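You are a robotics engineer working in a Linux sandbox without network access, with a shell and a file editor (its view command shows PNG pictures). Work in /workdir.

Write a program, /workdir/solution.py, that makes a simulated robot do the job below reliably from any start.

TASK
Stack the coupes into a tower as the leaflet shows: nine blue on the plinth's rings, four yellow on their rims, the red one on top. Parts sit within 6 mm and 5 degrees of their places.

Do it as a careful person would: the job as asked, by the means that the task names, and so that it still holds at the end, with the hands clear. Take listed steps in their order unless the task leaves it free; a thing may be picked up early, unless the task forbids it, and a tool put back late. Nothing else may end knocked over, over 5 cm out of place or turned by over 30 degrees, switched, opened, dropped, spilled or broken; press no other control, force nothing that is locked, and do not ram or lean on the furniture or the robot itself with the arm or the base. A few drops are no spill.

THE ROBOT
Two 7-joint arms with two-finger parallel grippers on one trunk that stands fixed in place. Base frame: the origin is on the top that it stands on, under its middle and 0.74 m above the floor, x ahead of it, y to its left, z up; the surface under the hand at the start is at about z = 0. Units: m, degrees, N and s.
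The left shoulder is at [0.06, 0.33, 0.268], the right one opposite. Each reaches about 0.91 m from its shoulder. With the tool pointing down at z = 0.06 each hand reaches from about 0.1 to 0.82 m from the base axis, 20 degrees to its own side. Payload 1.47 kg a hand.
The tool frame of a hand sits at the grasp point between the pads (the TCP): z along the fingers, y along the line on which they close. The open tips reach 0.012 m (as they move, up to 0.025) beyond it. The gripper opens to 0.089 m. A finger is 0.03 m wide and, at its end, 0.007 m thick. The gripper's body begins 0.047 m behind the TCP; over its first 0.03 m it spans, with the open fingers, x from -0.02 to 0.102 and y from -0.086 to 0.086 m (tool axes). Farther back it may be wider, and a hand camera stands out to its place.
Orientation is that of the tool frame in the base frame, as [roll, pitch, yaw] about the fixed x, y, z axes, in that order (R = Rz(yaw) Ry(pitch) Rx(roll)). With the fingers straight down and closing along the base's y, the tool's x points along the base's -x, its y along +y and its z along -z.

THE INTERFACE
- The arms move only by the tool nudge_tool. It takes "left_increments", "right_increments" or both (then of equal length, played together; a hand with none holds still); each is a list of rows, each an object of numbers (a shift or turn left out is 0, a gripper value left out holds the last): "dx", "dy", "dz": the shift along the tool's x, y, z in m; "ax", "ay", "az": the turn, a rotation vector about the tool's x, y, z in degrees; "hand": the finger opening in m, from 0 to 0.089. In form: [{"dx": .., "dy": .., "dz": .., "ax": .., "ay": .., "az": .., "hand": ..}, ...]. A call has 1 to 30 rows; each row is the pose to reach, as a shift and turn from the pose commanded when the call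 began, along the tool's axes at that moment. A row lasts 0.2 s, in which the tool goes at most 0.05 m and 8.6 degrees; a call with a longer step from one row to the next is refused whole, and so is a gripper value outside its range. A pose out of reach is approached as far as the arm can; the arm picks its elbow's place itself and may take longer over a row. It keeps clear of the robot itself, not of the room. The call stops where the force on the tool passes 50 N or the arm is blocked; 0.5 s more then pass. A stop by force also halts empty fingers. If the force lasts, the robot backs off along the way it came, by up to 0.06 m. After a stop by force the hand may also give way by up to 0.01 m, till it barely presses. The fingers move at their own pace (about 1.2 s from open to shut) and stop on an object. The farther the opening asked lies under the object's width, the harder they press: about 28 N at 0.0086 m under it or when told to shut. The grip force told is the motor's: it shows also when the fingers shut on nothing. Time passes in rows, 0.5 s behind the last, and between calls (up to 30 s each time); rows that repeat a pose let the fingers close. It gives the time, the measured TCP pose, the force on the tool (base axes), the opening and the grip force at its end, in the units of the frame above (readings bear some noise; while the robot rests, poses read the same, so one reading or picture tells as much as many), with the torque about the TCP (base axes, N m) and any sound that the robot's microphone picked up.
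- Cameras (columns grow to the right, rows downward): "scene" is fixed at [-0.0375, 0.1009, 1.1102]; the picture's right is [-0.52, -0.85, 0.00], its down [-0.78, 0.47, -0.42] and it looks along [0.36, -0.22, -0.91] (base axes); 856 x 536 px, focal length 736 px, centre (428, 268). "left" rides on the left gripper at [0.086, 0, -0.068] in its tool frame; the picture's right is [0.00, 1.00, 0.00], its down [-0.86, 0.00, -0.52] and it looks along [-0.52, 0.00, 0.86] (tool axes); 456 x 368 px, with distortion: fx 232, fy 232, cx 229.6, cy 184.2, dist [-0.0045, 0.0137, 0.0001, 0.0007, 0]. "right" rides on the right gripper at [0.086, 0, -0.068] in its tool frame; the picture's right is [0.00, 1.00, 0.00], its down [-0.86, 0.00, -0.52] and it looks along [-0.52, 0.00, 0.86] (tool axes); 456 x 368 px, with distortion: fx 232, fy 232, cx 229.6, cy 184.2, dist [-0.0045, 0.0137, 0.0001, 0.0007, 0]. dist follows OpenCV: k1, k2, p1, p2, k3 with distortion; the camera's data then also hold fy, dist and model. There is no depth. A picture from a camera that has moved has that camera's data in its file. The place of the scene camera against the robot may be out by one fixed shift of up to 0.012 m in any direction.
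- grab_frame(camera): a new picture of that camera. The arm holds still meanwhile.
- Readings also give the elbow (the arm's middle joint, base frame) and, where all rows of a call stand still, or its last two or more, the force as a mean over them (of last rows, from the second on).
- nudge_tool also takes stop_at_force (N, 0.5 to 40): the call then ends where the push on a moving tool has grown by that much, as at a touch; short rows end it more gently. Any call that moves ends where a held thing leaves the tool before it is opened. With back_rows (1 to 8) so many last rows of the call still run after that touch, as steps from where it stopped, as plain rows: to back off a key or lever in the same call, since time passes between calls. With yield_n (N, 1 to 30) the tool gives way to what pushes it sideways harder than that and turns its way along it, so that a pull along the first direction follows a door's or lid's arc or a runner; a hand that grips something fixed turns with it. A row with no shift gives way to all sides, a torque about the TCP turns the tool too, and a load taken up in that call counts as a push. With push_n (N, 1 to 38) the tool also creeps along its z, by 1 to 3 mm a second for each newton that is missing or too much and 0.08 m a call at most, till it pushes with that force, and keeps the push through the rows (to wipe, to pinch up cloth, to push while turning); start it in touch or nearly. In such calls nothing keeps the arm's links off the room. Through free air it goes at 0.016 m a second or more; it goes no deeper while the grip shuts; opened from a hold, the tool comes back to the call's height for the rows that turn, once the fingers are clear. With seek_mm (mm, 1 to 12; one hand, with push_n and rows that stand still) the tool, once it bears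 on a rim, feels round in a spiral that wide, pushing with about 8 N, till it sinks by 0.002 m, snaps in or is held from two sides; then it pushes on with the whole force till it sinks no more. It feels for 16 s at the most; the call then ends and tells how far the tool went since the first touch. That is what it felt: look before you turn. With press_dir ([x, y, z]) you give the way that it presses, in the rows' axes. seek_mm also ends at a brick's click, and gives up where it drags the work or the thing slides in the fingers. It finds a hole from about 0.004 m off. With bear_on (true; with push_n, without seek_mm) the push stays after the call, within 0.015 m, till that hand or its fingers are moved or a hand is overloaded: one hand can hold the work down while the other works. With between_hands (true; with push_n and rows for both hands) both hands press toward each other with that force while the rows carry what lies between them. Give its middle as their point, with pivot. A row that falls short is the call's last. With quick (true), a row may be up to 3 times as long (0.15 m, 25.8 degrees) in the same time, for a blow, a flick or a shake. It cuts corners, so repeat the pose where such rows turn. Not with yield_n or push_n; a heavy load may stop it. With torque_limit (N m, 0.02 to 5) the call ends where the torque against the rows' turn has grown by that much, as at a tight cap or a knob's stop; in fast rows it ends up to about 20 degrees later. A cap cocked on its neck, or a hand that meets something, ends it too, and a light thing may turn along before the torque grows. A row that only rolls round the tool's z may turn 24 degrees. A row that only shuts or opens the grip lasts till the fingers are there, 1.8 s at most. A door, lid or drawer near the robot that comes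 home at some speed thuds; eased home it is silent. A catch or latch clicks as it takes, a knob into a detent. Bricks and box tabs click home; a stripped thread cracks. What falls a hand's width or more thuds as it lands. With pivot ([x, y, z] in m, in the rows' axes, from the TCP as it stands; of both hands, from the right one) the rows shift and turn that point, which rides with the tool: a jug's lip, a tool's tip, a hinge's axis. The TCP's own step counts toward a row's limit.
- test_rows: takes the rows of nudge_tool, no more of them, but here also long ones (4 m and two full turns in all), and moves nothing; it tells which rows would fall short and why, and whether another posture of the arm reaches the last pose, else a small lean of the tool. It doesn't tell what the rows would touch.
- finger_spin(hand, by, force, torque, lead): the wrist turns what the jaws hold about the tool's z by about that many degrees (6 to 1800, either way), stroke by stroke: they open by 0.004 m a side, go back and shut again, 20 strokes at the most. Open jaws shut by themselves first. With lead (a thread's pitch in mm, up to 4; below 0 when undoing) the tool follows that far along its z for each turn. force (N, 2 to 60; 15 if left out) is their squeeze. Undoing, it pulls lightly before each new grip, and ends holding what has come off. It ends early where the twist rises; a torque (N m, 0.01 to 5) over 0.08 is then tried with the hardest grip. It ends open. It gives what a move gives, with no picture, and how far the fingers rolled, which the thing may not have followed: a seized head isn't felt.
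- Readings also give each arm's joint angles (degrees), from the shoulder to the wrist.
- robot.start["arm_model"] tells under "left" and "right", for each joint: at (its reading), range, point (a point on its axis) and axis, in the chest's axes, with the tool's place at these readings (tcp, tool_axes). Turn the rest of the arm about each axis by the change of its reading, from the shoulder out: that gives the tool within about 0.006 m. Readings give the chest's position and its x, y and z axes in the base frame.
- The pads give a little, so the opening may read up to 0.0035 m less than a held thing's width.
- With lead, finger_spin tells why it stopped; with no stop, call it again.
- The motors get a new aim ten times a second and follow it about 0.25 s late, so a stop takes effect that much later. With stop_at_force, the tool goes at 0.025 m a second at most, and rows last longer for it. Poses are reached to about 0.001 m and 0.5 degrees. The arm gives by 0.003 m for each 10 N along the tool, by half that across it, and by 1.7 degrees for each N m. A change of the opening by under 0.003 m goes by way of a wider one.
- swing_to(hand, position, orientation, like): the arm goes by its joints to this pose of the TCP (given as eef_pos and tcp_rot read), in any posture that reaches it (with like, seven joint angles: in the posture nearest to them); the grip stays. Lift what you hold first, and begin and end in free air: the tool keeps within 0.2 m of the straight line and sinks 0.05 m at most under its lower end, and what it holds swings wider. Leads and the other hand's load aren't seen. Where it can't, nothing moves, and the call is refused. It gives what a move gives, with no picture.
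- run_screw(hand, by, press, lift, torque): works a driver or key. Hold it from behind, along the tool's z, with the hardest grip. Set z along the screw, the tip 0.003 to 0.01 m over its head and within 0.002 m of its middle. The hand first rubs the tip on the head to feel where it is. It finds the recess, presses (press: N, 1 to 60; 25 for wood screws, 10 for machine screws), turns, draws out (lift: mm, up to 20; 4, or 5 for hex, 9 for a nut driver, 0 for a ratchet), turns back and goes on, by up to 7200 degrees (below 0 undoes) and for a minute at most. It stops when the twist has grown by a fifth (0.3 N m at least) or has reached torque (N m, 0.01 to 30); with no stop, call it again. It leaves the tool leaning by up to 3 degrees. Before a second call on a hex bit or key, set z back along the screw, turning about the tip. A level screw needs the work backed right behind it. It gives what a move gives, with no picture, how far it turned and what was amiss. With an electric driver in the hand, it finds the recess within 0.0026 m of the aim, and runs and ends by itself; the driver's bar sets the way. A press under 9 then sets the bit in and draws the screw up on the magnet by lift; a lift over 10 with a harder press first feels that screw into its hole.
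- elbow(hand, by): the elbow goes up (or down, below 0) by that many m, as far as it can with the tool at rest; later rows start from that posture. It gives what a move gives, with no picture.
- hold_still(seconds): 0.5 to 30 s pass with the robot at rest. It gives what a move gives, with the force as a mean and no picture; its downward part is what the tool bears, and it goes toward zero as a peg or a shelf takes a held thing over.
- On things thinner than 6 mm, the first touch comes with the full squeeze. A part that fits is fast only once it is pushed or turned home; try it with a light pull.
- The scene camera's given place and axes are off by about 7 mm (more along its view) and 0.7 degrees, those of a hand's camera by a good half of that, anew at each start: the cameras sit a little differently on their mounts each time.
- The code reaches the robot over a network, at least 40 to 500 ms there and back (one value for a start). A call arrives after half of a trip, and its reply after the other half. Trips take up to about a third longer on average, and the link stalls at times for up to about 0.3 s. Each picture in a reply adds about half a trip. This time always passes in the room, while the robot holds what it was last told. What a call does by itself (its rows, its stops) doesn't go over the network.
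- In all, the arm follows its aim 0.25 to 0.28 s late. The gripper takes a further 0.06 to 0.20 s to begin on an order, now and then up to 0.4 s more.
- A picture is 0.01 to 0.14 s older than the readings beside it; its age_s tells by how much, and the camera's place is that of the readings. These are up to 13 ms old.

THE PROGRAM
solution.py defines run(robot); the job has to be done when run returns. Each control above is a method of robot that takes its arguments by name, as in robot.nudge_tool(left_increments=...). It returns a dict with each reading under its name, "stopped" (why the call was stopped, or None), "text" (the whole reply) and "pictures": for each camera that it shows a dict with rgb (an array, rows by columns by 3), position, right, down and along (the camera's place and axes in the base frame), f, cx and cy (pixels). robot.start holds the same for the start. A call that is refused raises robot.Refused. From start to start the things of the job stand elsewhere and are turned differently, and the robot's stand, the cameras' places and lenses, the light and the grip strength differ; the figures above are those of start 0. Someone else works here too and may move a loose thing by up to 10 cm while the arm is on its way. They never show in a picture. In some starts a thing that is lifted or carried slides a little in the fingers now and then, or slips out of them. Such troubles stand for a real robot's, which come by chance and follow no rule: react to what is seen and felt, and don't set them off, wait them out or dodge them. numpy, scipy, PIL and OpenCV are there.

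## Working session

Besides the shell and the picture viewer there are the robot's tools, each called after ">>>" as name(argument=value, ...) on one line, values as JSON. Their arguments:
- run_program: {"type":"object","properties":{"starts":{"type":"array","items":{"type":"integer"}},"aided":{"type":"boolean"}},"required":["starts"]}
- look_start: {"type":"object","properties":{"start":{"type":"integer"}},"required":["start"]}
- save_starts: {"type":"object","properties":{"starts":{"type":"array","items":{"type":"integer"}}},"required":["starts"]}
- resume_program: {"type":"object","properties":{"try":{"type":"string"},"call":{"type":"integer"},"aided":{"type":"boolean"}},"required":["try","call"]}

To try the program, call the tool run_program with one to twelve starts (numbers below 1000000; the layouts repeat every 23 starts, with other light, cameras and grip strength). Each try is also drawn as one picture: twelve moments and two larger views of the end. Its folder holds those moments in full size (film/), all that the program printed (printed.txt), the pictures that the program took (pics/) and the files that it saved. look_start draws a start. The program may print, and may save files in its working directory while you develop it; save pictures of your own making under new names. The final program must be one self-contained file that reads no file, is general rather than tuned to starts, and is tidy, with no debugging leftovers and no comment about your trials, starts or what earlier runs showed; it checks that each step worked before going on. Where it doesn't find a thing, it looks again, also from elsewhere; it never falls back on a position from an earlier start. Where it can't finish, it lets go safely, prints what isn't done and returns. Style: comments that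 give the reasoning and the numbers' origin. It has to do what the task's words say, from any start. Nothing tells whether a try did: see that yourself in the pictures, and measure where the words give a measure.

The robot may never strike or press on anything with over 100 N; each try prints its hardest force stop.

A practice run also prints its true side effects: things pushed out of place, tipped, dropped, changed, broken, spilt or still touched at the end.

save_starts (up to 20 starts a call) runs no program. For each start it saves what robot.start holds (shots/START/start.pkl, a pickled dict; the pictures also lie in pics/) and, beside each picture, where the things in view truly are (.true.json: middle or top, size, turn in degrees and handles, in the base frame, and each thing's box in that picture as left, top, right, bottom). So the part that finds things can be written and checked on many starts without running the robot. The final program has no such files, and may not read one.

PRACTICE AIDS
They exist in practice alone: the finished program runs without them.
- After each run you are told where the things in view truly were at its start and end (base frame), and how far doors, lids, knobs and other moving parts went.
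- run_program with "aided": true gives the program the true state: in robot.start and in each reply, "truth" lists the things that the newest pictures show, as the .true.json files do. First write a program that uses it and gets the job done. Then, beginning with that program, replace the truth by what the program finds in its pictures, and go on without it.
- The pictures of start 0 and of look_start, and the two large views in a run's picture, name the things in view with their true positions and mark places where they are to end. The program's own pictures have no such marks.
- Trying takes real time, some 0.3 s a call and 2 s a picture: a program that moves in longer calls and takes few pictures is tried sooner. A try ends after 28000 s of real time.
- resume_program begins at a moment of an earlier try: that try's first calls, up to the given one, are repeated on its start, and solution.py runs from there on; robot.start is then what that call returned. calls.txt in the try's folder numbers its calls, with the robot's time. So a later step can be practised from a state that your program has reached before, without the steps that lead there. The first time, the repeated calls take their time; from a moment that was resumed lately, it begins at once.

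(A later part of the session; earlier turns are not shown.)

>>> run_program(starts=[224,225,226,227,228,229,230,231,232,233,234,235], aided=true)

```text
start 224: the program ran to its end; ended at 530 s after 360 calls; force stops 0; side effects: none; picture: runs/035_start224/film.png
truly, at the start (base frame, m): slate plinth middle [0.383, -0.004, 0.006], turned 90.0 degrees; blue coupe middle [0.204, 0.182, 0.039], turned 166.0 degrees; blue coupe middle [0.086, -0.23, 0.039], turned -54.0 degrees; blue coupe middle [0.139, -0.045, 0.039], turned 74.0 degrees; blue coupe middle [0.296, 0.213, 0.039], turned 57.0 degrees; blue coupe middle [0.445, -0.185, 0.039], turned -133.0 degrees; blue coupe middle [0.393, 0.241, 0.039], turned -109.0 degrees; blue coupe middle [0.328, -0.322, 0.039], turned -171.0 degrees; blue coupe middle [0.447, 0.349, 0.039], turned 155.0 degrees; blue coupe middle [0.35, -0.199, 0.039], turned 46.0 degrees; yellow coupe middle [0.113, 0.17, 0.039], turned -77.0 degrees; yellow coupe middle [0.423, -0.285, 0.039], turned -174.0 degrees; yellow coupe middle [0.308, 0.37, 0.039], turned 57.0 degrees; yellow coupe middle [0.224, -0.236, 0.039], turned 155.0 degrees; red coupe middle [0.143, 0.048, 0.039], turned 60.0 degrees; leaflet middle [0.615, 0.007, 0.133], turned -91.0 degrees
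truly, at the end (base frame, m): slate plinth middle [0.383, -0.004, 0.006], turned 90.0 degrees; blue coupe middle [0.445, 0.057, 0.051], turned 137.0 degrees; blue coupe middle [0.444, -0.067, 0.051], turned -144.0 degrees; blue coupe middle [0.32, -0.004, 0.051], turned 44.0 degrees; blue coupe middle [0.444, -0.006, 0.051], turned 128.0 degrees; blue coupe middle [0.32, -0.066, 0.051], turned -109.0 degrees; blue coupe middle [0.322, 0.055, 0.051], turned -139.0 degrees; blue coupe middle [0.383, -0.005, 0.051], turned -128.0 degrees; blue coupe middle [0.383, 0.057, 0.051], turned 107.0 degrees; blue coupe middle [0.383, -0.067, 0.051], turned 67.0 degrees; yellow coupe middle [0.352, -0.035, 0.129], turned -178.0 degrees; yellow coupe middle [0.412, -0.036, 0.129], turned -136.0 degrees; yellow coupe middle [0.353, 0.026, 0.129], turned 92.0 degrees; yellow coupe middle [0.415, 0.026, 0.129], turned -176.0 degrees; red coupe middle [0.383, -0.004, 0.207], turned 89.0 degrees
The tower stands.

start 225: the program ran to its end; ended at 945 s after 590 calls; force stops 0; side effects: none; picture: runs/035_start225/film.png
truly, at the start (base frame, m): slate plinth middle [0.371, 0.088, 0.006], turned 83.0 degrees; blue coupe middle [0.28, 0.334, 0.039], turned -80.0 degrees; blue coupe middle [0.515, -0.246, 0.039], turned -32.0 degrees; blue coupe middle [0.237, -0.382, 0.039], turned 129.0 degrees; blue coupe middle [0.068, 0.194, 0.039], turned -39.0 degrees; blue coupe middle [0.105, 0.032, 0.039], turned 103.0 degrees; blue coupe middle [0.421, 0.303, 0.039], turned -133.0 degrees; blue coupe middle [0.288, -0.128, 0.039], turned -109.0 degrees; blue coupe middle [0.499, 0.464, 0.039], turned -102.0 degrees; blue coupe middle [0.163, -0.26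, 0.039], turned 125.0 degrees; yellow coupe middle [0.259, 0.446, 0.039], turned 80.0 degrees; yellow coupe middle [0.109, -0.108, 0.039], turned -150.0 degrees; yellow coupe middle [0.395, 0.393, 0.039], turned -105.0 degrees; yellow coupe middle [0.378, -0.159, 0.039], turned 73.0 degrees; red coupe middle [0.194, 0.265, 0.039], turned -32.0 degrees; leaflet middle [0.612, 0.114, 0.133], turned -93.0 degrees
truly, at the end (base frame, m): slate plinth middle [0.371, 0.088, 0.006], turned 83.0 degrees; blue coupe middle [0.363, 0.024, 0.051], turned -103.0 degrees; blue coupe middle [0.318, 0.155, 0.051], turned 15.0 degrees; blue coupe middle [0.441, 0.141, 0.051], turned 178.0 degrees; blue coupe middle [0.369, 0.087, 0.051], turned -22.0 degrees; blue coupe middle [0.309, 0.094, 0.051], turned 132.0 degrees; blue coupe middle [0.3, 0.032, 0.051], turned 178.0 degrees; blue coupe middle [0.433, 0.078, 0.051], turned -98.0 degrees; blue coupe middle [0.423, 0.018, 0.051], turned -157.0 degrees; blue coupe middle [0.378, 0.149, 0.051], turned 143.0 degrees; yellow coupe middle [0.397, 0.053, 0.129], turned 20.0 degrees; yellow coupe middle [0.406, 0.113, 0.129], turned -103.0 degrees; yellow coupe middle [0.334, 0.06, 0.129], turned -168.0 degrees; yellow coupe middle [0.345, 0.122, 0.129], turned 97.0 degrees; red coupe middle [0.371, 0.087, 0.207], turned -55.0 degrees
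Trouble: the blue coupe slipped out.
Trouble: the red coupe slipped out.
The tower stands.

start 226: the program ran to its end; ended at 572 s after 393 calls; force stops 0; side effects: none; picture: runs/035_start226/film.png
truly, at the start (base frame, m): slate plinth middle [0.219, 0.028, 0.006], turned -94.0 degrees; blue coupe middle [0.205, 0.338, 0.039], turned -129.0 degrees; blue coupe middle [0.362, -0.289, 0.039], turned -129.0 degrees; blue coupe middle [0.508, 0.275, 0.039], turned -143.0 degrees; blue coupe middle [0.183, -0.183, 0.039], turned 150.0 degrees; blue coupe middle [0.377, 0.325, 0.039], turned 16.0 degrees; blue coupe middle [0.33, -0.462, 0.039], turned -17.0 degrees; blue coupe middle [0.37, -0.172, 0.039], turned 100.0 degrees; blue coupe middle [0.207, -0.28, 0.039], turned 44.0 degrees; yellow coupe middle [0.141, 0.22, 0.039], turned 129.0 degrees; yellow coupe middle [0.429, -0.515, 0.039], turned 27.0 degrees; yellow coupe middle [0.296, 0.228, 0.039], turned 50.0 degrees; yellow coupe middle [0.219, -0.381, 0.039], turned 159.0 degrees; red coupe middle [0.457, -0.067, 0.039], turned 44.0 degrees; leaflet middle [0.621, -0.154, 0.133], turned -90.0 degrees
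truly, at the end (base frame, m): slate plinth middle [0.219, 0.028, 0.006], turned -94.0 degrees; blue coupe middle [0.284, 0.086, 0.051], turned -105.0 degrees; blue coupe middle [0.215, -0.035, 0.051], turned -23.0 degrees; blue coupe middle [0.158, 0.032, 0.051], turned -52.0 degrees; blue coupe middle [0.219, 0.028, 0.051], turned 161.0 degrees; blue coupe middle [0.28, 0.023, 0.051], turned 163.0 degrees; blue coupe middle [0.277, -0.038, 0.051], turned 14.0 degrees; blue coupe middle [0.161, 0.093, 0.051], turned 101.0 degrees; blue coupe middle [0.152, -0.029, 0.051], turned 146.0 degrees; blue coupe middle [0.222, 0.088, 0.051], turned 72.0 degrees; yellow coupe middle [0.251, 0.055, 0.129], turned 118.0 degrees; yellow coupe middle [0.189, 0.06, 0.129], turned 125.0 degrees; yellow coupe middle [0.247, -0.006, 0.129], turned 115.0 degrees; yellow coupe middle [0.185, -0.002, 0.129], turned 99.0 degrees; red coupe middle [0.218, 0.028, 0.207], turned 26.0 degrees
The tower stands.

start 227: the program ran to its end; ended at 593 s after 402 calls; force stops 0; side effects: none; picture: runs/035_start227/film.png
truly, at the start (base frame, m): slate plinth middle [0.201, 0.059, 0.006], turned -104.0 degrees; blue coupe middle [0.303, 0.362, 0.039], turned 147.0 degrees; blue coupe middle [0.252, -0.137, 0.039], turned -16.0 degrees; blue coupe middle [0.127, -0.194, 0.039], turned 60.0 degrees; blue coupe middle [0.159, 0.515, 0.039], turned 176.0 degrees; blue coupe middle [0.434, 0.055, 0.039], turned -138.0 degrees; blue coupe middle [0.317, 0.48, 0.039], turned -52.0 degrees; blue coupe middle [0.45, -0.184, 0.039], turned -138.0 degrees; blue coupe middle [0.501, 0.386, 0.039], turned -163.0 degrees; blue coupe middle [0.342, -0.13, 0.039], turned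 112.0 degrees; yellow coupe middle [0.463, 0.476, 0.039], turned 18.0 degrees; yellow coupe middle [0.548, -0.275, 0.039], turned -169.0 degrees; yellow coupe middle [0.243, 0.253, 0.039], turned 81.0 degrees; yellow coupe middle [0.215, -0.259, 0.039], turned -167.0 degrees; red coupe middle [0.437, 0.177, 0.039], turned -42.0 degrees; leaflet middle [0.607, 0.095, 0.133], turned -91.0 degrees
truly, at the end (base frame, m): slate plinth middle [0.201, 0.059, 0.006], turned -104.0 degrees; blue coupe middle [0.199, 0.058, 0.051], turned 80.0 degrees; blue coupe middle [0.124, 0.013, 0.051], turned -31.0 degrees; blue coupe middle [0.184, -0.003, 0.051], turned 73.0 degrees; blue coupe middle [0.275, 0.103, 0.051], turned 69.0 degrees; blue coupe middle [0.245, -0.018, 0.051], turned -14.0 degrees; blue coupe middle [0.26, 0.041, 0.051], turned -141.0 degrees; blue coupe middle [0.154, 0.134, 0.051], turned -77.0 degrees; blue coupe middle [0.217, 0.117, 0.051], turned 132.0 degrees; blue coupe middle [0.14, 0.073, 0.051], turned 157.0 degrees; yellow coupe middle [0.164, 0.035, 0.129], turned -75.0 degrees; yellow coupe middle [0.179, 0.094, 0.129], turned -112.0 degrees; yellow coupe middle [0.222, 0.021, 0.129], turned 70.0 degrees; yellow coupe middle [0.239, 0.079, 0.129], turned -136.0 degrees; red coupe middle [0.2, 0.059, 0.207], turned -95.0 degrees
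Trouble: the blue coupe slipped out.
The tower stands.

start 228: the program ran to its end; ended at 878 s after 532 calls; force stops 0; side effects: none; picture: runs/035_start228/film.png
truly, at the start (base frame, m): slate plinth middle [0.245, -0.15, 0.006], turned -90.0 degrees; blue coupe middle [0.107, 0.005, 0.039], turned -7.0 degrees; blue coupe middle [0.205, -0.595, 0.039], turned 53.0 degrees; blue coupe middle [0.142, 0.126, 0.039], turned 179.0 degrees; blue coupe middle [0.066, -0.446, 0.039], turned 63.0 degrees; blue coupe middle [0.286, 0.28, 0.039], turned 82.0 degrees; blue coupe middle [0.063, -0.198, 0.039], turned -54.0 degrees; blue coupe middle [0.409, -0.193, 0.039], turned 171.0 degrees; blue coupe middle [0.192, -0.474, 0.039], turned -31.0 degrees; yellow coupe middle [0.226, 0.124, 0.039], turned -109.0 degrees; yellow coupe middle [0.431, -0.487, 0.039], turned 53.0 degrees; yellow coupe middle [0.367, 0.094, 0.039], turned 116.0 degrees; yellow coupe middle [0.377, -0.325, 0.039], turned -121.0 degrees; red coupe middle [0.412, -0.046, 0.039], turned -66.0 degrees; leaflet middle [0.575, -0.175, 0.133], turned -90.0 degrees
truly, at the end (base frame, m): slate plinth middle [0.245, -0.15, 0.006], turned -90.0 degrees; blue coupe middle [0.244, -0.212, 0.051], turned 30.0 degrees; blue coupe middle [0.307, -0.089, 0.051], turned -152.0 degrees; blue coupe middle [0.244, -0.088, 0.051], turned 159.0 degrees; blue coupe middle [0.304, -0.213, 0.051], turned -173.0 degrees; blue coupe middle [0.182, -0.088, 0.051], turned 114.0 degrees; blue coupe middle [0.243, -0.152, 0.051], turned 19.0 degrees; blue coupe middle [0.182, -0.152, 0.051], turned -30.0 degrees; blue coupe middle [0.306, -0.152, 0.051], turned 144.0 degrees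; blue coupe middle [0.182, -0.213, 0.051], turned 164.0 degrees; yellow coupe middle [0.275, -0.12, 0.129], turned -118.0 degrees; yellow coupe middle [0.214, -0.118, 0.129], turned 120.0 degrees; yellow coupe middle [0.274, -0.182, 0.129], turned -179.0 degrees; yellow coupe middle [0.212, -0.18, 0.129], turned -92.0 degrees; red coupe middle [0.245, -0.151, 0.207], turned -76.0 degrees
Trouble: the blue coupe slipped out.
Trouble: the blue coupe slipped out.
The tower stands.

start 229: the program ran to its end; ended at 1006 s after 639 calls; force stops 0; side effects: none; picture: runs/035_start229/film.png
truly, at the start (base frame, m): slate plinth middle [0.261, -0.004, 0.006], turned 178.0 degrees; blue coupe middle [0.102, 0.163, 0.039], turned -35.0 degrees; blue coupe middle [0.147, -0.18, 0.039], turned 76.0 degrees; blue coupe middle [0.271, -0.173, 0.039], turned -66.0 degrees; blue coupe middle [0.27, 0.294, 0.039], turned -63.0 degrees; blue coupe middle [0.53, -0.287, 0.039], turned 90.0 degrees; blue coupe middle [0.321, 0.421, 0.039], turned 7.0 degrees; blue coupe middle [0.361, -0.313, 0.039], turned -25.0 degrees; blue coupe middle [0.44, 0.167, 0.039], turned 152.0 degrees; blue coupe middle [0.201, -0.323, 0.039], turned 151.0 degrees; yellow coupe middle [0.195, 0.184, 0.039], turned 31.0 degrees; yellow coupe middle [0.196, -0.41, 0.039], turned 174.0 degrees; yellow coupe middle [0.418, 0.356, 0.039], turned 57.0 degrees; yellow coupe middle [0.431, -0.033, 0.039], turned 31.0 degrees; red coupe middle [0.351, 0.193, 0.039], turned 173.0 degrees; leaflet middle [0.603, 0.041, 0.133], turned -92.0 degrees
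truly, at the end (base frame, m): slate plinth middle [0.261, -0.004, 0.006], turned 178.0 degrees; blue coupe middle [0.317, -0.069, 0.051], turned -108.0 degrees; blue coupe middle [0.2, 0.059, 0.051], turned 77.0 degrees; blue coupe middle [0.196, -0.063, 0.051], turned -61.0 degrees; blue coupe middle [0.259, -0.006, 0.051], turned -7.0 degrees; blue coupe middle [0.2, -0.001, 0.051], turned 143.0 degrees; blue coupe middle [0.32, -0.008, 0.051], turned -60.0 degrees; blue coupe middle [0.263, 0.059, 0.051], turned -6.0 degrees; blue coupe middle [0.257, -0.065, 0.051], turned 138.0 degrees; blue coupe middle [0.323, 0.054, 0.051], turned -160.0 degrees; yellow coupe middle [0.293, 0.026, 0.129], turned 13.0 degrees; yellow coupe middle [0.23, 0.027, 0.129], turned -97.0 degrees; yellow coupe middle [0.228, -0.034, 0.129], turned -9.0 degrees; yellow coupe middle [0.29, -0.038, 0.129], turned 9.0 degrees; red coupe middle [0.26, -0.004, 0.207], turned -119.0 degrees
Trouble: the blue coupe slipped out.
Trouble: the blue coupe slipped out.
The blue at [1.0, -1.0] is out of place.
Trouble: the blue coupe is not where it was seen.
Trouble: the blue coupe can't be got as planned.
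The tower stands.

start 230: the program ran to its end; ended at 892 s after 473 calls; force stops 0; side effects: none; picture: runs/035_start230/film.png
truly, at the start (base frame, m): slate plinth middle [0.379, -0.195, 0.006], turned -2.0 degrees; blue coupe middle [0.221, 0.147, 0.039], turned -99.0 degrees; blue coupe middle [0.279, -0.388, 0.039], turned -149.0 degrees; blue coupe middle [0.519, -0.61, 0.039], turned 161.0 degrees; blue coupe middle [0.247, 0.039, 0.039], turned 114.0 degrees; blue coupe middle [0.451, -0.449, 0.039], turned -106.0 degrees; blue coupe middle [0.46, 0.186, 0.039], turned 1.0 degrees; blue coupe middle [0.398, -0.612, 0.039], turned 76.0 degrees; blue coupe middle [0.43, 0.021, 0.039], turned -46.0 degrees; blue coupe middle [0.081, -0.202, 0.039], turned 173.0 degrees; yellow coupe middle [0.112, -0.112, 0.039], turned -83.0 degrees; yellow coupe middle [0.351, 0.187, 0.039], turned -130.0 degrees; yellow coupe middle [0.4, -0.353, 0.039], turned -172.0 degrees; red coupe middle [0.209, -0.226, 0.039], turned -87.0 degrees; leaflet middle [0.608, -0.188, 0.133], turned -90.0 degrees
truly, at the end (base frame, m): slate plinth middle [0.379, -0.195, 0.006], turned -2.0 degrees; blue coupe middle [0.382, -0.134, 0.051], turned -8.0 degrees; blue coupe middle [0.375, -0.257, 0.051], turned -123.0 degrees; blue coupe middle [0.378, -0.195, 0.051], turned -144.0 degrees; blue coupe middle [0.44, -0.199, 0.051], turned 79.0 degrees; blue coupe middle [0.437, -0.26, 0.051], turned -77.0 degrees; blue coupe middle [0.444, -0.137, 0.051], turned 78.0 degrees; blue coupe middle [0.319, -0.13, 0.051], turned -66.0 degrees; blue coupe middle [0.317, -0.192, 0.051], turned -63.0 degrees; blue coupe middle [0.313, -0.254, 0.051],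 turned 111.0 degrees; yellow coupe middle [0.407, -0.227, 0.129], turned -126.0 degrees; yellow coupe middle [0.348, -0.163, 0.129], turned 34.0 degrees; yellow coupe middle [0.411, -0.166, 0.129], turned -151.0 degrees; yellow coupe middle [0.346, -0.225, 0.129], turned 160.0 degrees; red coupe middle [0.38, -0.195, 0.207], turned -74.0 degrees
Trouble: the blue coupe slipped out.
The tower stands.

start 231: the program ran to its end; ended at 628 s after 369 calls; force stops 0; side effects: none; picture: runs/035_start231/film.png
truly, at the start (base frame, m): slate plinth middle [0.254, -0.153, 0.006], turned 84.0 degrees; blue coupe middle [0.324, 0.058, 0.039], turned -152.0 degrees; blue coupe middle [0.254, -0.361, 0.039], turned 116.0 degrees; blue coupe middle [0.435, -0.676, 0.039], turned -54.0 degrees; blue coupe middle [0.153, 0.179, 0.039], turned -118.0 degrees; blue coupe middle [0.407, -0.478, 0.039], turned -48.0 degrees; blue coupe middle [0.345, 0.16, 0.039], turned 28.0 degrees; blue coupe middle [0.533, -0.539, 0.039], turned -29.0 degrees; blue coupe middle [0.444, -0.032, 0.039], turned -67.0 degrees; blue coupe middle [0.155, -0.487, 0.039], turned 9.0 degrees; yellow coupe middle [0.181, 0.045, 0.039], turned 25.0 degrees; yellow coupe middle [0.264, -0.602, 0.039], turned 122.0 degrees; yellow coupe middle [0.595, 0.108, 0.039], turned 73.0 degrees; yellow coupe middle [0.321, -0.45, 0.039], turned -88.0 degrees; red coupe middle [0.444, -0.135, 0.039], turned -62.0 degrees; leaflet middle [0.609, -0.217, 0.133], turned -91.0 degrees
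truly, at the end (base frame, m): slate plinth middle [0.254, -0.152, 0.006], turned 84.0 degrees; blue coupe middle [0.184, -0.209, 0.051], turned -67.0 degrees; blue coupe middle [0.321, -0.098, 0.051], turned 149.0 degrees; blue coupe middle [0.314, -0.159, 0.051], turned 28.0 degrees; blue coupe middle [0.261, -0.09, 0.051], turned -66.0 degrees; blue coupe middle [0.191, -0.146, 0.051], turned 15.0 degrees; blue coupe middle [0.246, -0.216, 0.051], turned -22.0 degrees; blue coupe middle [0.253, -0.154, 0.051], turned 50.0 degrees; blue coupe middle [0.308, -0.222, 0.051], turned -89.0 degrees; blue coupe middle [0.198, -0.085, 0.051], turned 115.0 degrees; yellow coupe middle [0.227, -0.119, 0.129], turned -8.0 degrees; yellow coupe middle [0.28, -0.186, 0.129], turned -146.0 degrees; yellow coupe middle [0.287, -0.124, 0.129], turned 27.0 degrees; yellow coupe middle [0.219, -0.18, 0.129], turned -24.0 degrees; red coupe middle [0.255, -0.152, 0.207], turned -50.0 degrees
Trouble: the blue coupe is not where it was seen.
Trouble: the blue coupe is not where it was seen.
The tower stands.

start 232: the program ran to its end; ended at 565 s after 372 calls; force stops 0; side effects: none; picture: runs/035_start232/film.png
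truly, at the start (base frame, m): slate plinth middle [0.255, 0.024, 0.006], turned -177.0 degrees; blue coupe middle [0.315, 0.438, 0.039], turned -3.0 degrees; blue coupe middle [0.259, -0.152, 0.039], turned -43.0 degrees; blue coupe middle [0.302, -0.318, 0.039], turned 38.0 degrees; blue coupe middle [0.066, 0.106, 0.039], turned 82.0 degrees; blue coupe middle [0.447, -0.034, 0.039], turned -83.0 degrees; blue coupe middle [0.292, 0.223, 0.039], turned 158.0 degrees; blue coupe middle [0.581, -0.286, 0.039], turned -97.0 degrees; blue coupe middle [0.069, 0.209, 0.039], turned 37.0 degrees; blue coupe middle [0.186, -0.246, 0.039], turned -166.0 degrees; yellow coupe middle [0.433, 0.222, 0.039], turned -156.0 degrees; yellow coupe middle [0.095, -0.173, 0.039], turned -34.0 degrees; yellow coupe middle [0.507, 0.323, 0.039], turned 33.0 degrees; yellow coupe middle [0.41, -0.184, 0.039], turned -111.0 degrees; red coupe middle [0.401, 0.417, 0.039], turned 120.0 degrees; leaflet middle [0.625, 0.051, 0.133], turned -90.0 degrees
truly, at the end (base frame, m): slate plinth middle [0.255, 0.024, 0.006], turned -177.0 degrees; blue coupe middle [0.316, 0.03, 0.051], turned -68.0 degrees; blue coupe middle [0.191, 0.085, 0.051], turned -127.0 degrees; blue coupe middle [0.315, 0.089, 0.051], turned 97.0 degrees; blue coupe middle [0.195, -0.039, 0.051], turned 8.0 degrees; blue coupe middle [0.252, 0.087, 0.051], turned -57.0 degrees; blue coupe middle [0.254, 0.026, 0.051], turned 126.0 degrees; blue coupe middle [0.194, 0.021, 0.051], turned -39.0 degrees; blue coupe middle [0.256, -0.036, 0.051], turned 81.0 degrees; blue coupe middle [0.319, -0.033, 0.051], turned 139.0 degrees; yellow coupe middle [0.222, 0.056, 0.129], turned 149.0 degrees; yellow coupe middle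 [0.288, -0.005, 0.129], turned -49.0 degrees; yellow coupe middle [0.224, -0.006, 0.129], turned -24.0 degrees; yellow coupe middle [0.286, 0.056, 0.129], turned -86.0 degrees; red coupe middle [0.255, 0.025, 0.207], turned 49.0 degrees
The tower stands.

start 233: the program ran to its end; ended at 727 s after 429 calls; force stops 0; side effects: none; picture: runs/035_start233/film.png
truly, at the start (base frame, m): slate plinth middle [0.223, -0.096, 0.006], turned -78.0 degrees; blue coupe middle [0.389, 0.161, 0.039], turned -10.0 degrees; blue coupe middle [0.423, -0.151, 0.039], turned -73.0 degrees; blue coupe middle [0.572, -0.347, 0.039], turned 170.0 degrees; blue coupe middle [0.231, 0.098, 0.039], turned -52.0 degrees; blue coupe middle [0.213, -0.322, 0.039], turned 126.0 degrees; blue coupe middle [0.282, 0.259, 0.039], turned 60.0 degrees; blue coupe middle [0.308, -0.29, 0.039], turned 119.0 degrees; blue coupe middle [0.417, -0.029, 0.039], turned -70.0 degrees; blue coupe middle [0.388, -0.515, 0.039], turned -130.0 degrees; yellow coupe middle [0.141, 0.154, 0.039], turned 15.0 degrees; yellow coupe middle [0.412, -0.387, 0.039], turned -6.0 degrees; yellow coupe middle [0.483, 0.244, 0.039], turned 164.0 degrees; red coupe middle [0.391, 0.258, 0.039], turned 133.0 degrees; leaflet middle [0.593, -0.07, 0.133], turned -84.0 degrees
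truly, at the end (base frame, m): slate plinth middle [0.223, -0.096, 0.006], turned -78.0 degrees; blue coupe middle [0.209, -0.037, 0.051], turned -46.0 degrees; blue coupe middle [0.236, -0.158, 0.051], turned -56.0 degrees; blue coupe middle [0.161, -0.11, 0.051], turned -73.0 degrees; blue coupe middle [0.222, -0.097, 0.051], turned 60.0 degrees; blue coupe middle [0.27, -0.024, 0.051], turned 170.0 degrees; blue coupe middle [0.283, -0.084, 0.051], turned 14.0 degrees; blue coupe middle [0.297, -0.143, 0.051], turned 152.0 degrees; blue coupe middle [0.176, -0.17, 0.051], turned -51.0 degrees; blue coupe middle [0.148, -0.049, 0.051], turned -28.0 degrees; yellow coupe middle [0.245, -0.06, 0.129], turned 21.0 degrees; yellow coupe middle [0.199, -0.133, 0.129], turned 45.0 degrees; yellow coupe middle [0.26, -0.118, 0.129], turned -127.0 degrees; yellow coupe middle [0.185, -0.073, 0.129], turned 130.0 degrees; red coupe middle [0.223, -0.097, 0.207], turned -172.0 degrees
Trouble: the blue coupe slipped out.
The tower stands.

start 234: the program ran to its end; ended at 551 s after 354 calls; force stops 0; side effects: none; picture: runs/035_start234/film.png
truly, at the start (base frame, m): slate plinth middle [0.246, -0.003, 0.006], turned -84.0 degrees; blue coupe middle [0.309, 0.293, 0.039], turned -24.0 degrees; blue coupe middle [0.286, -0.205, 0.039], turned 10.0 degrees; blue coupe middle [0.428, -0.18, 0.039], turned 9.0 degrees; blue coupe middle [0.428, 0.427, 0.039], turned 138.0 degrees; blue coupe middle [0.439, -0.27, 0.039], turned -177.0 degrees; blue coupe middle [0.399, 0.293, 0.039], turned 88.0 degrees; blue coupe middle [0.324, -0.361, 0.039], turned 91.0 degrees; blue coupe middle [0.108, 0.168, 0.039], turned -42.0 degrees; blue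 coupe middle [0.472, -0.397, 0.039], turned 74.0 degrees; yellow coupe middle [0.241, 0.401, 0.039], turned 143.0 degrees; yellow coupe middle [0.181, -0.286, 0.039], turned 116.0 degrees; yellow coupe middle [0.183, 0.301, 0.039], turned 67.0 degrees; yellow coupe middle [0.435, -0.065, 0.039], turned 103.0 degrees; red coupe middle [0.2, 0.212, 0.039], turned -71.0 degrees; leaflet middle [0.614, -0.018, 0.133], turned -89.0 degrees
truly, at the end (base frame, m): slate plinth middle [0.246, -0.003, 0.006], turned -84.0 degrees; blue coupe middle [0.177, 0.052, 0.051], turned -55.0 degrees; blue coupe middle [0.239, 0.06, 0.051], turned -57.0 degrees; blue coupe middle [0.299, 0.067, 0.051], turned 52.0 degrees; blue coupe middle [0.19, -0.072, 0.051], turned 55.0 degrees; blue coupe middle [0.245, -0.002, 0.051], turned -119.0 degrees; blue coupe middle [0.184, -0.009, 0.051], turned 26.0 degrees; blue coupe middle [0.307, 0.005, 0.051], turned 149.0 degrees; blue coupe middle [0.312, -0.056, 0.051], turned -30.0 degrees; blue coupe middle [0.25, -0.063, 0.051], turned 133.0 degrees; yellow coupe middle [0.272, 0.031, 0.129], turned 83.0 degrees; yellow coupe middle [0.218, -0.037, 0.129], turned 66.0 degrees; yellow coupe middle [0.28, -0.031, 0.129], turned 27.0 degrees; yellow coupe middle [0.211, 0.026, 0.129], turned 133.0 degrees; red coupe middle [0.247, -0.003, 0.207], turned -96.0 degrees
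The tower stands.

start 235: the program ran to its end; ended at 534 s after 368 calls; force stops 0; side effects: none; picture: runs/035_start235/film.png
truly, at the start (base frame, m): slate plinth middle [0.205, 0.142, 0.006], turned -169.0 degrees; blue coupe middle [0.269, 0.327, 0.039], turned -43.0 degrees; blue coupe middle [0.424, 0.047, 0.039], turned 61.0 degrees; blue coupe middle [0.357, -0.284, 0.039], turned 92.0 degrees; blue coupe middle [0.498, 0.379, 0.039], turned 165.0 degrees; blue coupe middle [0.376, -0.189, 0.039], turned -173.0 degrees; blue coupe middle [0.392, 0.332, 0.039], turned -113.0 degrees; blue coupe middle [0.355, -0.074, 0.039], turned 9.0 degrees; blue coupe middle [0.449, 0.215, 0.039], turned -117.0 degrees; blue coupe middle [0.112, -0.146, 0.039], turned -158.0 degrees; yellow coupe middle [0.316, 0.436, 0.039], turned 21.0 degrees; yellow coupe middle [0.235, -0.239, 0.039], turned 81.0 degrees; yellow coupe middle [0.492, 0.492, 0.039], turned -95.0 degrees; yellow coupe middle [0.242, -0.156, 0.039], turned -6.0 degrees; red coupe middle [0.172, 0.385, 0.039], turned 69.0 degrees; leaflet middle [0.617, 0.095, 0.133], turned -90.0 degrees
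truly, at the end (base frame, m): slate plinth middle [0.205, 0.142, 0.006], turned -169.0 degrees; blue coupe middle [0.144, 0.129, 0.051], turned -91.0 degrees; blue coupe middle [0.156, 0.069, 0.051], turned 35.0 degrees; blue coupe middle [0.251, 0.215, 0.051], turned 155.0 degrees; blue coupe middle [0.264, 0.155, 0.051], turned 95.0 degrees; blue coupe middle [0.192, 0.203, 0.051], turned -126.0 degrees; blue coupe middle [0.216, 0.081, 0.051], turned -163.0 degrees; blue coupe middle [0.132, 0.192, 0.051], turned 40.0 degrees; blue coupe middle [0.204, 0.143, 0.051], turned -135.0 degrees; blue coupe middle [0.277, 0.093, 0.051], turned 117.0 degrees; yellow coupe middle [0.169, 0.166, 0.129], turned -65.0 degrees; yellow coupe middle [0.24, 0.116, 0.129], turned 105.0 degrees; yellow coupe middle [0.181, 0.106, 0.129], turned -179.0 degrees; yellow coupe middle [0.228, 0.179, 0.129], turned -83.0 degrees; red coupe middle [0.205, 0.142, 0.207], turned -20.0 degrees
The tower stands.
```

```bash
cd /workdir; cat dev/c.py | head -30; ls runs/035_start229; cat runs/035_start229/dbg.txt | cut -c1-180 | grep -v "  new \|home \|cal \|room:\|  held\|  down" | sed -n 5,110p
```

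```text
import pickle,glob,cv2,numpy as np,json
from scipy.optimize import least_squares
from scipy.spatial.transform import Rotation as Rot
def K(p): return np.array([[p['f'],0,p['cx']],[0,p.get('fy',p['f']),p['cy']],[0,0,1.]])
def D(p): return np.array(p.get('dist',np.zeros(5)),float)
def Rc(p): return np.array([p['right'],p['down'],p['along']],float)
def proj(p,X):
    q=(np.asarray(X,float)-p['position'])@Rc(p).T
    return cv2.projectPoints(q.reshape(-1,3),np.zeros(3),np.zeros(3),K(p),D(p))[0].reshape(-1,2)
def rays(p,uv):
    n=cv2.undistortPoints(np.asarray(uv,float).reshape(-1,1,2),K(p),D(p)).reshape(-1,2)
    return np.c_[n,np.ones(len(n))]@Rc(p)
def onplane(p,uv,z):
    d=rays(p,uv); return p['position']+d*((z-p['position'][2])/d[:,2])[:,None]
def start(s): return pickle.load(open(f'/workdir/shots/{s}/start.pkl','rb'))
def truth(s):
    th={}
    for c in ('scene','left','right'):
        for t in json.load(open(f'/workdir/shots/{s}/pics/000_{c}.true.json'))['things']:
            th[(t['name'],tuple(t['centre']))]=t
    return list(th.values())
def grid(ims,n):
    ims=list(ims)
    while len(ims)%n: ims.append(ims[0]*0)
    return np.vstack([np.hstack(ims[i:i+n]) for i in range(0,len(ims),n)])
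calls.txt
dbg.txt
film
film.png
log.pkl
pics
printed.txt
solution.py
[30] plinth at [ 0.261  -0.0035 -2.3914  0.012 ], rings fit to 0.20 mm; leaflet at [0.502 0.04  0.   ]; middle 0.000 {'left': [-0.3, 0.0, 1.7, 0.6, -0.2, 0.2], 'right': [4.0, -2.9,
[35] pick right yellow [ 0.1955 -0.4102  0.    ] moved [-0.2 -0.6  0. ] gap 0.0547 22.0 twist -14 pitch 20.0
[45] None: off by [ 1.6 -1.6  0. ] mm 0.93 right 77.1 [ 0.275 -0.455  0.   ]
[45]   DETOUR right 1 False
[53] pick left blue [0.1021 0.1631 0.    ] moved [-0.1  0.3  0. ] gap 0.0558 22.0 twist -15 pitch 20.0
[63] None: off by [0.3 0.5 0. ] mm 0.92 left 107.1 [0.365 0.28  0.   ]
[70] pick left blue [0.4415 0.1674 0.    ] moved [ 0.4 -2.2  0. ] gap 0.0554 21.6 twist 60 pitch 0.0
[72] TROUBLE the blue coupe slipped out [  0.212  -0.046   0.188 179.9     0.     42.5  ] 
[75]   hint [ 0.212 -0.046] ['blue']
[81]   stray fits [(np.float64(1.98), array([ 0.302, -0.084,  0.041]), 84), (np.float64(1.97), array([ 0.302, -0.084,  0.041]), 84), (np.float64(1.98), array([ 0.302, -0.084,  0.04
[81]   stray blue [ 0.301  -0.0632  0.0384] 84 -88
[81] searched; missing [] 14
[91] pick right blue [ 0.2991 -0.0252  0.0346] moved [-0.3 -0.9  0. ] gap 0.0546 21.6 twist 47 pitch -32.0
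[102] None: off by [-0.  -3.8  0. ] mm 0.72 right 175.4 [ 0.395 -0.23   0.   ]
[109] pick right blue [ 0.1469 -0.1804  0.    ] moved [0.9 0.1 0. ] gap 0.0539 21.7 twist 0 pitch 20.0
[119] None: off by [ 0.5 -0.9  0. ] mm 0.93 right 203.8 [ 0.35 -0.41  0.  ]
[124] pick right blue [ 0.2715 -0.1731  0.    ] moved [ 0.1 -0.1  0. ] gap 0.0546 21.2 twist 0 pitch 0.0
[128]   plinth 143 [ 0.  -0.6 -0.  -0.5]
[135] blue at [-1.0, -1.0]: off by [ 0.   0.3 -0. ] mm 0.96 right 227.5 [ 0.1964 -0.0629  0.012 ]
[140] pick right blue [ 0.3952 -0.2339  0.    ] moved [ 0.1 -0.6  0. ] gap 0.0556 21.5 twist 0 pitch 0.0
[151] blue at [0.0, -1.0]: off by [-0.9  0.2 -0. ] mm 0.89 right 250.2 [ 0.2584 -0.0655  0.012 ]
[156] pick right blue [ 0.3612 -0.313   0.    ] moved [0.6 0.2 0. ] gap 0.0555 21.7 twist 0 pitch 0.0
[171] blue at [1.0, -1.0]: off by [-0.6  0.  -0. ] mm 0.91 right 277.5 [ 0.3203 -0.0681  0.012 ]
[178] pick right blue [ 0.5298 -0.2875  0.    ] moved [-2.3 -1.6  0. ] gap 0.0547 22.0 twist -15 pitch 0.0
[189] blue at [-1.0, 0.0]: off by [ 0.9  0.3 -0. ] mm 0.91 right 303.4 [ 0.199  -0.0009  0.012 ]
[194] pick right blue [ 0.3507 -0.4111  0.    ] moved [-0.3 -0.7  0. ] gap 0.0537 21.9 twist 0 pitch 0.0
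[205] blue at [-1.0, 1.0]: off by [-0.9 -1.3 -0. ] mm 0.96 right 329.5 [0.2016 0.061  0.012 ]
[216] pick left blue [0.2711 0.2945 0.    ] moved [ 0.1 -1.   0. ] gap 0.0551 22.0 twist 0 pitch 0.0
[227] blue at [0.0, 0.0]: off by [ 0.  -1.8 -0. ] mm 0.81 left 362.2 [ 0.261  -0.0035  0.012 ]
[234] pick left blue [0.3663 0.2822 0.    ] moved [0.7 1.4 0. ] gap 0.0551 21.7 twist 104 pitch 0.0
[236] TROUBLE the blue coupe slipped out [  0.341   0.011   0.187 180.02   -0.04   42.647] 
[239]   hint [0.342 0.012] ['blue']
[245]   stray fits [(np.float64(0.63), array([ 0.297, -0.025,  0.04 ]), 86)]
[245]   stray blue [ 0.3052 -0.0055  0.0387] 86 -112
[245] searched; missing [] 8
[257]   tower blue at [-1.0, -1.0] 0.84 [0.3 0.8 0. ] [ 0.3  1.1 -0. ]
[257]   tower blue at [-1.0, 0.0] 0.76 [-0.1  0.5  0. ] [ 0.8  0.8 -0. ]
[257]   tower blue at [-1.0, 1.0] 0.87 [-0.2  0.1  0. ] [-1.  -1.2 -0. ]
[257]   tower blue at [0.0, -1.0] 0.68 [-0.   0.7  0. ] [-0.9  0.9 -0. ]
[257]   tower blue at [0.0, 0.0] 0.77 [-0.9  0.6  0. ] [-0.9 -1.1 -0. ]
[257]   tower blue at [1.0, -1.0] 0.83 [-0.6 -8.6  0. ] [-1.2 -8.6 -0. ]
[270]   tower blue at [-1.0, -1.0] 0.84 [0.2 0.8 0. ] [ 0.3  1.1 -0. ]
[270]   tower blue at [-1.0, 0.0] 0.75 [-0.2  0.4  0. ] [ 0.8  0.8 -0. ]
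[270]   tower blue at [-1.0, 1.0] 0.87 [-0.2  0.1  0. ] [-1.1 -1.2 -0. ]
[270]   tower blue at [0.0, -1.0] 0.69 [0.1 0.6 0. ] [-0.8  0.9 -0. ]
[270]   tower blue at [0.0, 0.0] 0.8 [-1.   0.6  0. ] [-0.9 -1.2 -0. ]
[282] pick right blue [ 0.3188 -0.078   0.012 ] moved [-0.4 -1.4  0. ] gap 0.0556 22.2 twist -76 pitch 0.0
[292] None: off by [-0.6 -0.6  0. ] mm 0.96 right 453.7 [ 0.35  -0.185  0.   ]
[292]   no carry right [0.32  0.031 0.036] 105 -20 -> [ 0.47  -0.26   0.028] 135 no first things
[292]   no carry right [0.32  0.031 0.036] 105 -20 -> [ 0.41  -0.305  0.028] 90 no first things
[292]   no carry right [0.32  0.031 0.036] 105 -20 -> [ 0.53  -0.26   0.028] 90 no first things
[292]   no carry right [0.32  0.031 0.036] 105 -20 -> [ 0.41  -0.305  0.028] 135 no first things
[292]   no carry right [0.32  0.031 0.036] 106 -32 -> [ 0.47  -0.26   0.028] 135 no first things
[292]   no carry right [0.32  0.031 0.036] 106 -32 -> [ 0.41  -0.305  0.028] 90 no first things
[292]   no carry right [0.32  0.031 0.036] 106 -32 -> [ 0.41  -0.305  0.028] 135 no first things
[292]   no carry right [0.32  0.031 0.036] 106 -32 -> [ 0.5   -0.305  0.028] 90 no first things
[292]   no carry right [0.32  0.031 0.036] 105 -20 -> [ 0.44  -0.23   0.028] 135 no first things
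[292]   no carry right [0.32  0.031 0.036] 105 -20 -> [ 0.395 -0.26   0.028] 135 no first things
[292]   no carry right [0.32  0.031 0.036] 105 -20 -> [ 0.335 -0.29   0.028] -90 no first things
[292]   no carry right [0.32  0.031 0.036] 105 -20 -> [ 0.335 -0.29   0.028] -134 no first things
[292]   no carry right [0.32  0.031 0.036] 106 -32 -> [0.44  0.22  0.028] 135 no first things
[292]   no carry right [0.32  0.031 0.036] 106 -32 -> [ 0.44  -0.23   0.028] 135 no first things
[292]   no carry right [0.32  0.031 0.036] 106 -32 -> [ 0.395 -0.26   0.028] 135 no first things
[292]   no carry right [0.32  0.031 0.036] 106 -32 -> [ 0.335 -0.29   0.028] -90 no first things
[297] pick right yellow [ 0.4305 -0.0333  0.    ] moved [-0.2  0.5  0. ] gap 0.0551 22.0 twist -89 pitch 0.0
[307] None: off by [ 1.1 -0.   0. ] mm 0.91 right 481.1 [ 0.44  -0.095  0.   ]
[307]   no carry left [0.32  0.031 0.036] 26 20 -> [0.53  0.43  0.028] -135 no first things
[307]   no carry left [0.32  0.031 0.036] 26 20 -> [ 0.44  -0.23   0.028] 45 no first things
[307]   no carry left [0.32  0.031 0.036] 26 20 -> [ 0.335 -0.29   0.028] 90 no first things
[307]   no carry left [0.32  0.031 0.036] 26 20 -> [ 0.44  -0.23   0.028] 90 no first things
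[307]   no carry left [0.32  0.031 0.036] 26 32 -> [0.53  0.43  0.028] -135 no first things
[307]   no carry left [0.32  0.031 0.036] 26 32 -> [ 0.44  -0.23   0.028] 45 no first things
[307]   no carry left [0.32  0.031 0.036] 26 32 -> [ 0.335 -0.29   0.028] 90 no first things
[307]   no carry left [0.32  0.031 0.036] 26 32 -> [ 0.335 -0.29   0.028] 135 no first things
[307]   no carry left [0.32  0.031 0.036] 26 44 -> [0.53  0.43  0.028] -135 no first [ 0.047  0.042 -0.003  0.143  0.027] [  0.45  -0.02   0.18 180.    44.   -22.17]
[307]   no carry left [0.32  0.031 0.036] 26 44 -> [ 0.44  -0.23   0.028] 45 no first [ 0.047  0.042 -0.003  0.143  0.027] [  0.45  -0.02   0.18 180.    44.   -22.17]
[307]   no carry left [0.32  0.031 0.036] 26 44 -> [ 0.335 -0.29   0.028] 90 no first [ 0.047  0.042 -0.003  0.143  0.027] [  0.45  -0.02   0.18 180.    44.   -22.17]
[307]   no carry left [0.32  0.031 0.036] 26 44 -> [ 0.335 -0.29   0.028] 135 no first [ 0.047  0.042 -0.003  0.143  0.027] [  0.45  -0.02   0.18 180.    44.   -22.17]
[307]   no carry left [0.32  0.031 0.036] 26 20 -> [ 0.44  -0.23   0.028] 45 no first things
[307]   no carry left [0.32  0.031 0.036] 26 20 -> [ 0.335 -0.29   0.028] 90 no first things
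[307]   no carry left [0.32  0.031 0.036] 26 20 -> [ 0.44  -0.23   0.028] 90 no first things
[307]   no carry left [0.32  0.031 0.036] 26 20 -> [ 0.335 -0.29   0.028] 135 no first things
[307]   no carry left [0.32  0.031 0.036] 26 32 -> [ 0.44  -0.23   0.028] 45 no first things
[307]   no carry left [0.32  0.031 0.036] 26 32 -> [ 0.335 -0.29   0.028] 90 no first things
[307]   no carry left [0.32  0.031 0.036] 26 32 -> [ 0.335 -0.29   0.028] 135 no first things
[307]   no carry left [0.32  0.031 0.036] 26 32 -> [ 0.395 -0.26   0.028] 0 no first things
[307]   no carry left [0.32  0.031 0.036] 26 44 -> [ 0.44  -0.23   0.028] 45 no first [ 0.047  0.042 -0.003  0.143  0.027] [  0.45  -0.02   0.18 180.    44.   -22.17]
[307]   no carry left [0.32  0.031 0.036] 26 44 -> [ 0.335 -0.29   0.028] 90 no first [ 0.047  0.042 -0.003  0.143  0.027] [  0.45  -0.02   0.18 180.    44.   -22.17]
[307]   no carry left [0.32  0.031 0.036] 26 44 -> [ 0.335 -0.29   0.028] 135 no first [ 0.047  0.042 -0.003  0.143  0.027] [  0.45  -0.02   0.18 180.    44.   -22.17]
[307]   no carry left [0.32  0.031 0.036] 26 44 -> [ 0.395 -0.26   0.028] 0 no first [ 0.047  0.042 -0.003  0.143  0.027] [  0.45  -0.02   0.18 180.    44.   -22.17]
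[307]   no carry right [0.32  0.031 0.036] -75 20 -> [ 0.47  -0.26   0.028] -45 no first things
[307]   no carry right [0.32  0.031 0.036] -75 20 -> [ 0.41  -0.305  0.028] -90 no first things
[307]   no carry right [0.32  0.031 0.036] -75 20 -> [ 0.53  -0.26   0.028] -90 no first things
[307]   no carry right [0.32  0.031 0.036] -75 20 -> [ 0.41  -0.305  0.028] -45 no first things
[307]   no carry right [0.32  0.031 0.036] 105 -20 -> [ 0.47  -0.26   0.028] 135 no first things
[307]   no carry right [0.32  0.031 0.036] 105 -20 -> [ 0.41  -0.305  0.028] 90 no first things
[307]   no carry right [0.32  0.031 0.036] 105 -20 -> [ 0.53  -0.26   0.028] 90 no first things
[307]   no carry right [0.32  0.031 0.036] 105 -20 -> [ 0.41  -0.305  0.028] 135 no first things
[307]   no carry right [0.32  0.031 0.036] -74 32 -> [ 0.47  -0.26   0.028] -45 no first things
[307]   no carry right [0.32  0.031 0.036] -74 32 -> [ 0.41  -0.305  0.028] -90 no first things
[307]   no carry right [0.32  0.031 0.036] -74 32 -> [ 0.41  -0.305  0.028] -45 no first things
[307]   no carry right [0.32  0.031 0.036] -74 32 -> [ 0.47  -0.26   0.028] 1 no first things
[307]   no carry right [0.32  0.031 0.036] 106 -32 -> [ 0.47  -0.26   0.028] 135 no first things
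[307]   no carry right [0.32  0.031 0.036] 106 -32 -> [ 0.41  -0.305  0.028] 90 no first things
[307]   no carry right [0.32  0.031 0.036] 106 -32 -> [ 0.41  -0.305  0.028] 135 no first things
[307]   no carry right [0.32  0.031 0.036] 106 -32 -> [ 0.5   -0.305  0.028] 90 no first things
```

```bash
for t in t2 t3; do echo $t $(grep -c " OK " /tmp/mock/$t/all.txt) $(grep -c RESULT /tmp/mock/$t/all.txt); grep -v " OK " /tmp/mock/$t/all.txt | cut -c1-250; grep roll /tmp/mock/$t/all.txt | cut -c1-250; done
```

```text
t2 100 100
t3 99 100
RESULT 237 L18 BAD 13 [(2, [0.199, -0.445], 121), (5, [0.178, 0.047], 173)] SLIP aside T SLIP lay up T T T T T T T [[0.199, -0.445, 121]] cpu 17
```

```bash
cd /workdir; cat runs/035_start229/dbg.txt | cut -c1-180 | grep -v "  new \|home \|cal \|room:\|  no \| tower " | awk -F'[][]' '$2>=307' | head -70
```

```text
[307] None: off by [ 1.1 -0.   0. ] mm 0.91 right 481.1 [ 0.44  -0.095  0.   ]
[310] TROUBLE the blue coupe is not where it was seen [  0.424  -0.014   0.153 179.96   43.96  -22.178] 
[312]   hint [ 0.305 -0.005] ['blue']
[320]   stray fits [(np.float64(0.5), array([ 0.283, -0.037,  0.026]), 142), (np.float64(1.86), array([ 0.295, -0.024,  0.038]), 89), (np.float64(1.88), array([ 0.295, -0.024,  0.0
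[320]   stray blue [ 0.3037 -0.0052  0.037 ] 89 -115
[320] searched; missing [] 9
[342] pick left blue [0.3218 0.0296 0.0362] moved [ 1.7 -0.7  0. ] gap 0.0042 20.2 twist 22 pitch 20.0
[346]   held [ 1.8  4.6 -5.8] tilt 88.9 0.57 gap 0.0037
[349]   down True [-0.1  1.1 -4.6]
[352]   hint [0.53 0.43] ['blue']
[355]   DETOUR left 4 False
[360]   stray fits [(np.float64(1.53), array([0.481, 0.465, 0.026]), 88), (np.float64(1.55), array([0.481, 0.465, 0.026]), 88), (np.float64(1.56), array([0.481, 0.465, 0.026]), 88)
[360]   stray blue [0.4987 0.453  0.0252] 88 146
[360] searched; missing [] 9
[360]   DETOUR left 4 False
[365] TROUBLE the blue coupe can't be got as planned [  0.436   0.495   0.139 180.     20.    146.456] 
[373] pick left blue [0.5319 0.4326 0.0236] moved [-0.8  0.3  0. ] gap 0.0541 21.6 twist 127 pitch 0.0
[377]   held [2.  1.9 0.9] tilt 89.8 0.43 gap 0.0541
[380]   down True [ 0.5 -0.6 -2.7]
[383]   hint [0.53 0.46] ['blue']
[389]   stray fits [(np.float64(1.41), array([0.477, 0.487, 0.024]), 89), (np.float64(1.38), array([0.477, 0.487, 0.024]), 89), (np.float64(1.41), array([0.477, 0.487, 0.024]), 89)
[389]   stray blue [0.4947 0.4763 0.0232] 89 150
[389] searched; missing [] 9
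[396] pick left blue [0.5297 0.4572 0.0225] moved [1.4 0.6 0. ] gap 0.054 22.3 twist 127 pitch 0.0
[400]   held [1.5 2.2 0.8] tilt 88.9 0.4 gap 0.054
[403]   down True [ 0.   0.8 -5.4]
[406]   hint [0.515 0.445] ['blue']
[412]   stray fits [(np.float64(1.72), array([0.464, 0.477, 0.025]), 89), (np.float64(1.7), array([0.464, 0.476, 0.025]), 89), (np.float64(1.73), array([0.464, 0.477, 0.025]), 89),
[412]   stray blue [0.4816 0.4655 0.0249] 89 148
[412] searched; missing [] 9
[412]   DETOUR left 2 False
[419] pick left blue [0.5161 0.4459 0.0242] moved [1.3 0.9 0. ] gap 0.0541 21.7 twist 126 pitch 20.0
[419]   DETOUR left 5 True
[428]   held [ 0.8 -0.4 -0.9] tilt 0.4 0.47 gap 0.0541
[431]   down True [-0.2  0.2 -0.4]
[434] None: off by [-0.3  0.1  0. ] mm 0.97 left 720.3 [0.44  0.145 0.   ]
[439] pick left blue [0.4401 0.1454 0.    ] moved [0.3 0.3 0. ] gap 0.0557 21.4 twist 104 pitch 0.0
[443]   held [2.1 1.1 1.7] tilt 0.8 0.95 gap 0.0557
[446]   down True [-0.6  0.1  2.4]
[447]   held [-0.  -0.7  1.9] tilt 1.5 0.95 gap 0.0557
[450] blue at [1.0, -1.0]: off by [-1.3 -0.8 -0. ] mm 0.89 left 744.0 [ 0.3203 -0.0681  0.012 ]
[457] pick left blue [0.3225 0.4225 0.    ] moved [1.5 1.3 0. ] gap 0.0545 21.9 twist 89 pitch 0.0
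[461]   held [2.9 0.8 3.6] tilt 1.6 0.87 gap 0.0545
[464]   down True [-0.   0.   3.1]
[465]   held [-1.1 -0.6  1.7] tilt 1.5 0.92 gap 0.0545
[468] blue at [1.0, 0.0]: off by [-2. -1. -0.] mm 0.82 left 769.9 [ 0.3229 -0.0061  0.012 ]
[475] pick right blue [ 0.35   -0.1853  0.    ] moved [0.6 0.2 0. ] gap 0.055 22.0 twist -15 pitch 0.0
[479]   held [ 0.6 -0.1  2.2] tilt 0.1 0.91 gap 0.055
[482]   down True [ 0.2 -1.3  1.7]
[483]   held [-0.9 -0.8  1.5] tilt 0.9 0.88 gap 0.055
[486]   down True [0.7 0.6 1.7]
[487]   held [-0.1  0.5  1.4] tilt 0.3 0.96 gap 0.055
[490] blue at [0.0, 1.0]: off by [ 0.2  0.4 -0. ] mm 0.93 right 802.0 [0.2636 0.0584 0.012 ]
[499] pick left blue [ 0.2017 -0.3234  0.    ] moved [-0.9  0.   0. ] gap 0.0555 22.0 twist 75 pitch 0.0
[503]   held [2.8 2.1 3.5] tilt 1.7 0.84 gap 0.0551
[506]   down True [0.9 0.6 4. ]
[507]   held [-1.3 -1.6  1.4] tilt 1.2 0.95 gap 0.0551
[510] blue at [1.0, 1.0]: off by [-0.8 -0.8 -0. ] mm 0.8 left 834.3 [0.3255 0.0558 0.012 ]
[528] pick left yellow [0.4198 0.358  0.    ] moved [1.3 1.6 0. ] gap 0.0551 21.0 twist 104 pitch 0.0
[532]   held [-0.2  0.  -1.1] tilt 1.6 1.0 gap 0.0551
[535]   down True [ 0.6 -0.6  0.1]
[536]   held [ 0.4 -0.   0.4] tilt 1.3 0.92 gap 0.0551
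[539] yellow at [-0.5, -0.5]: off by [ 1.2 -0.4  0. ] mm 0.84 left 873.6 [ 0.2287 -0.0332  0.09  ]
[544] pick left yellow [ 0.4429 -0.0934  0.    ] moved [ 0.2 -0.4  0. ] gap 0.0554 21.7 twist 105 pitch 0.0
[548]   held [1.4 0.6 1.4] tilt 0.4 1.0 gap 0.0554
[551]   down True [ 0.5 -0.4  1. ]
[552]   held [ 0.1 -0.4  0.4] tilt 0.9 0.98 gap 0.0554
[555] yellow at [0.5, -0.5]: off by [ 0.5 -0.8  0. ] mm 0.89 left 892.7 [ 0.2907 -0.0358  0.09  ]
[563] pick right yellow [ 0.2767 -0.4566  0.    ] moved [-0.1 -0.6  0. ] gap 0.0549 22.3 twist 0 pitch 0.0
[567]   held [1.6 1.5 1. ] tilt 0.3 0.94 gap 0.0549
```

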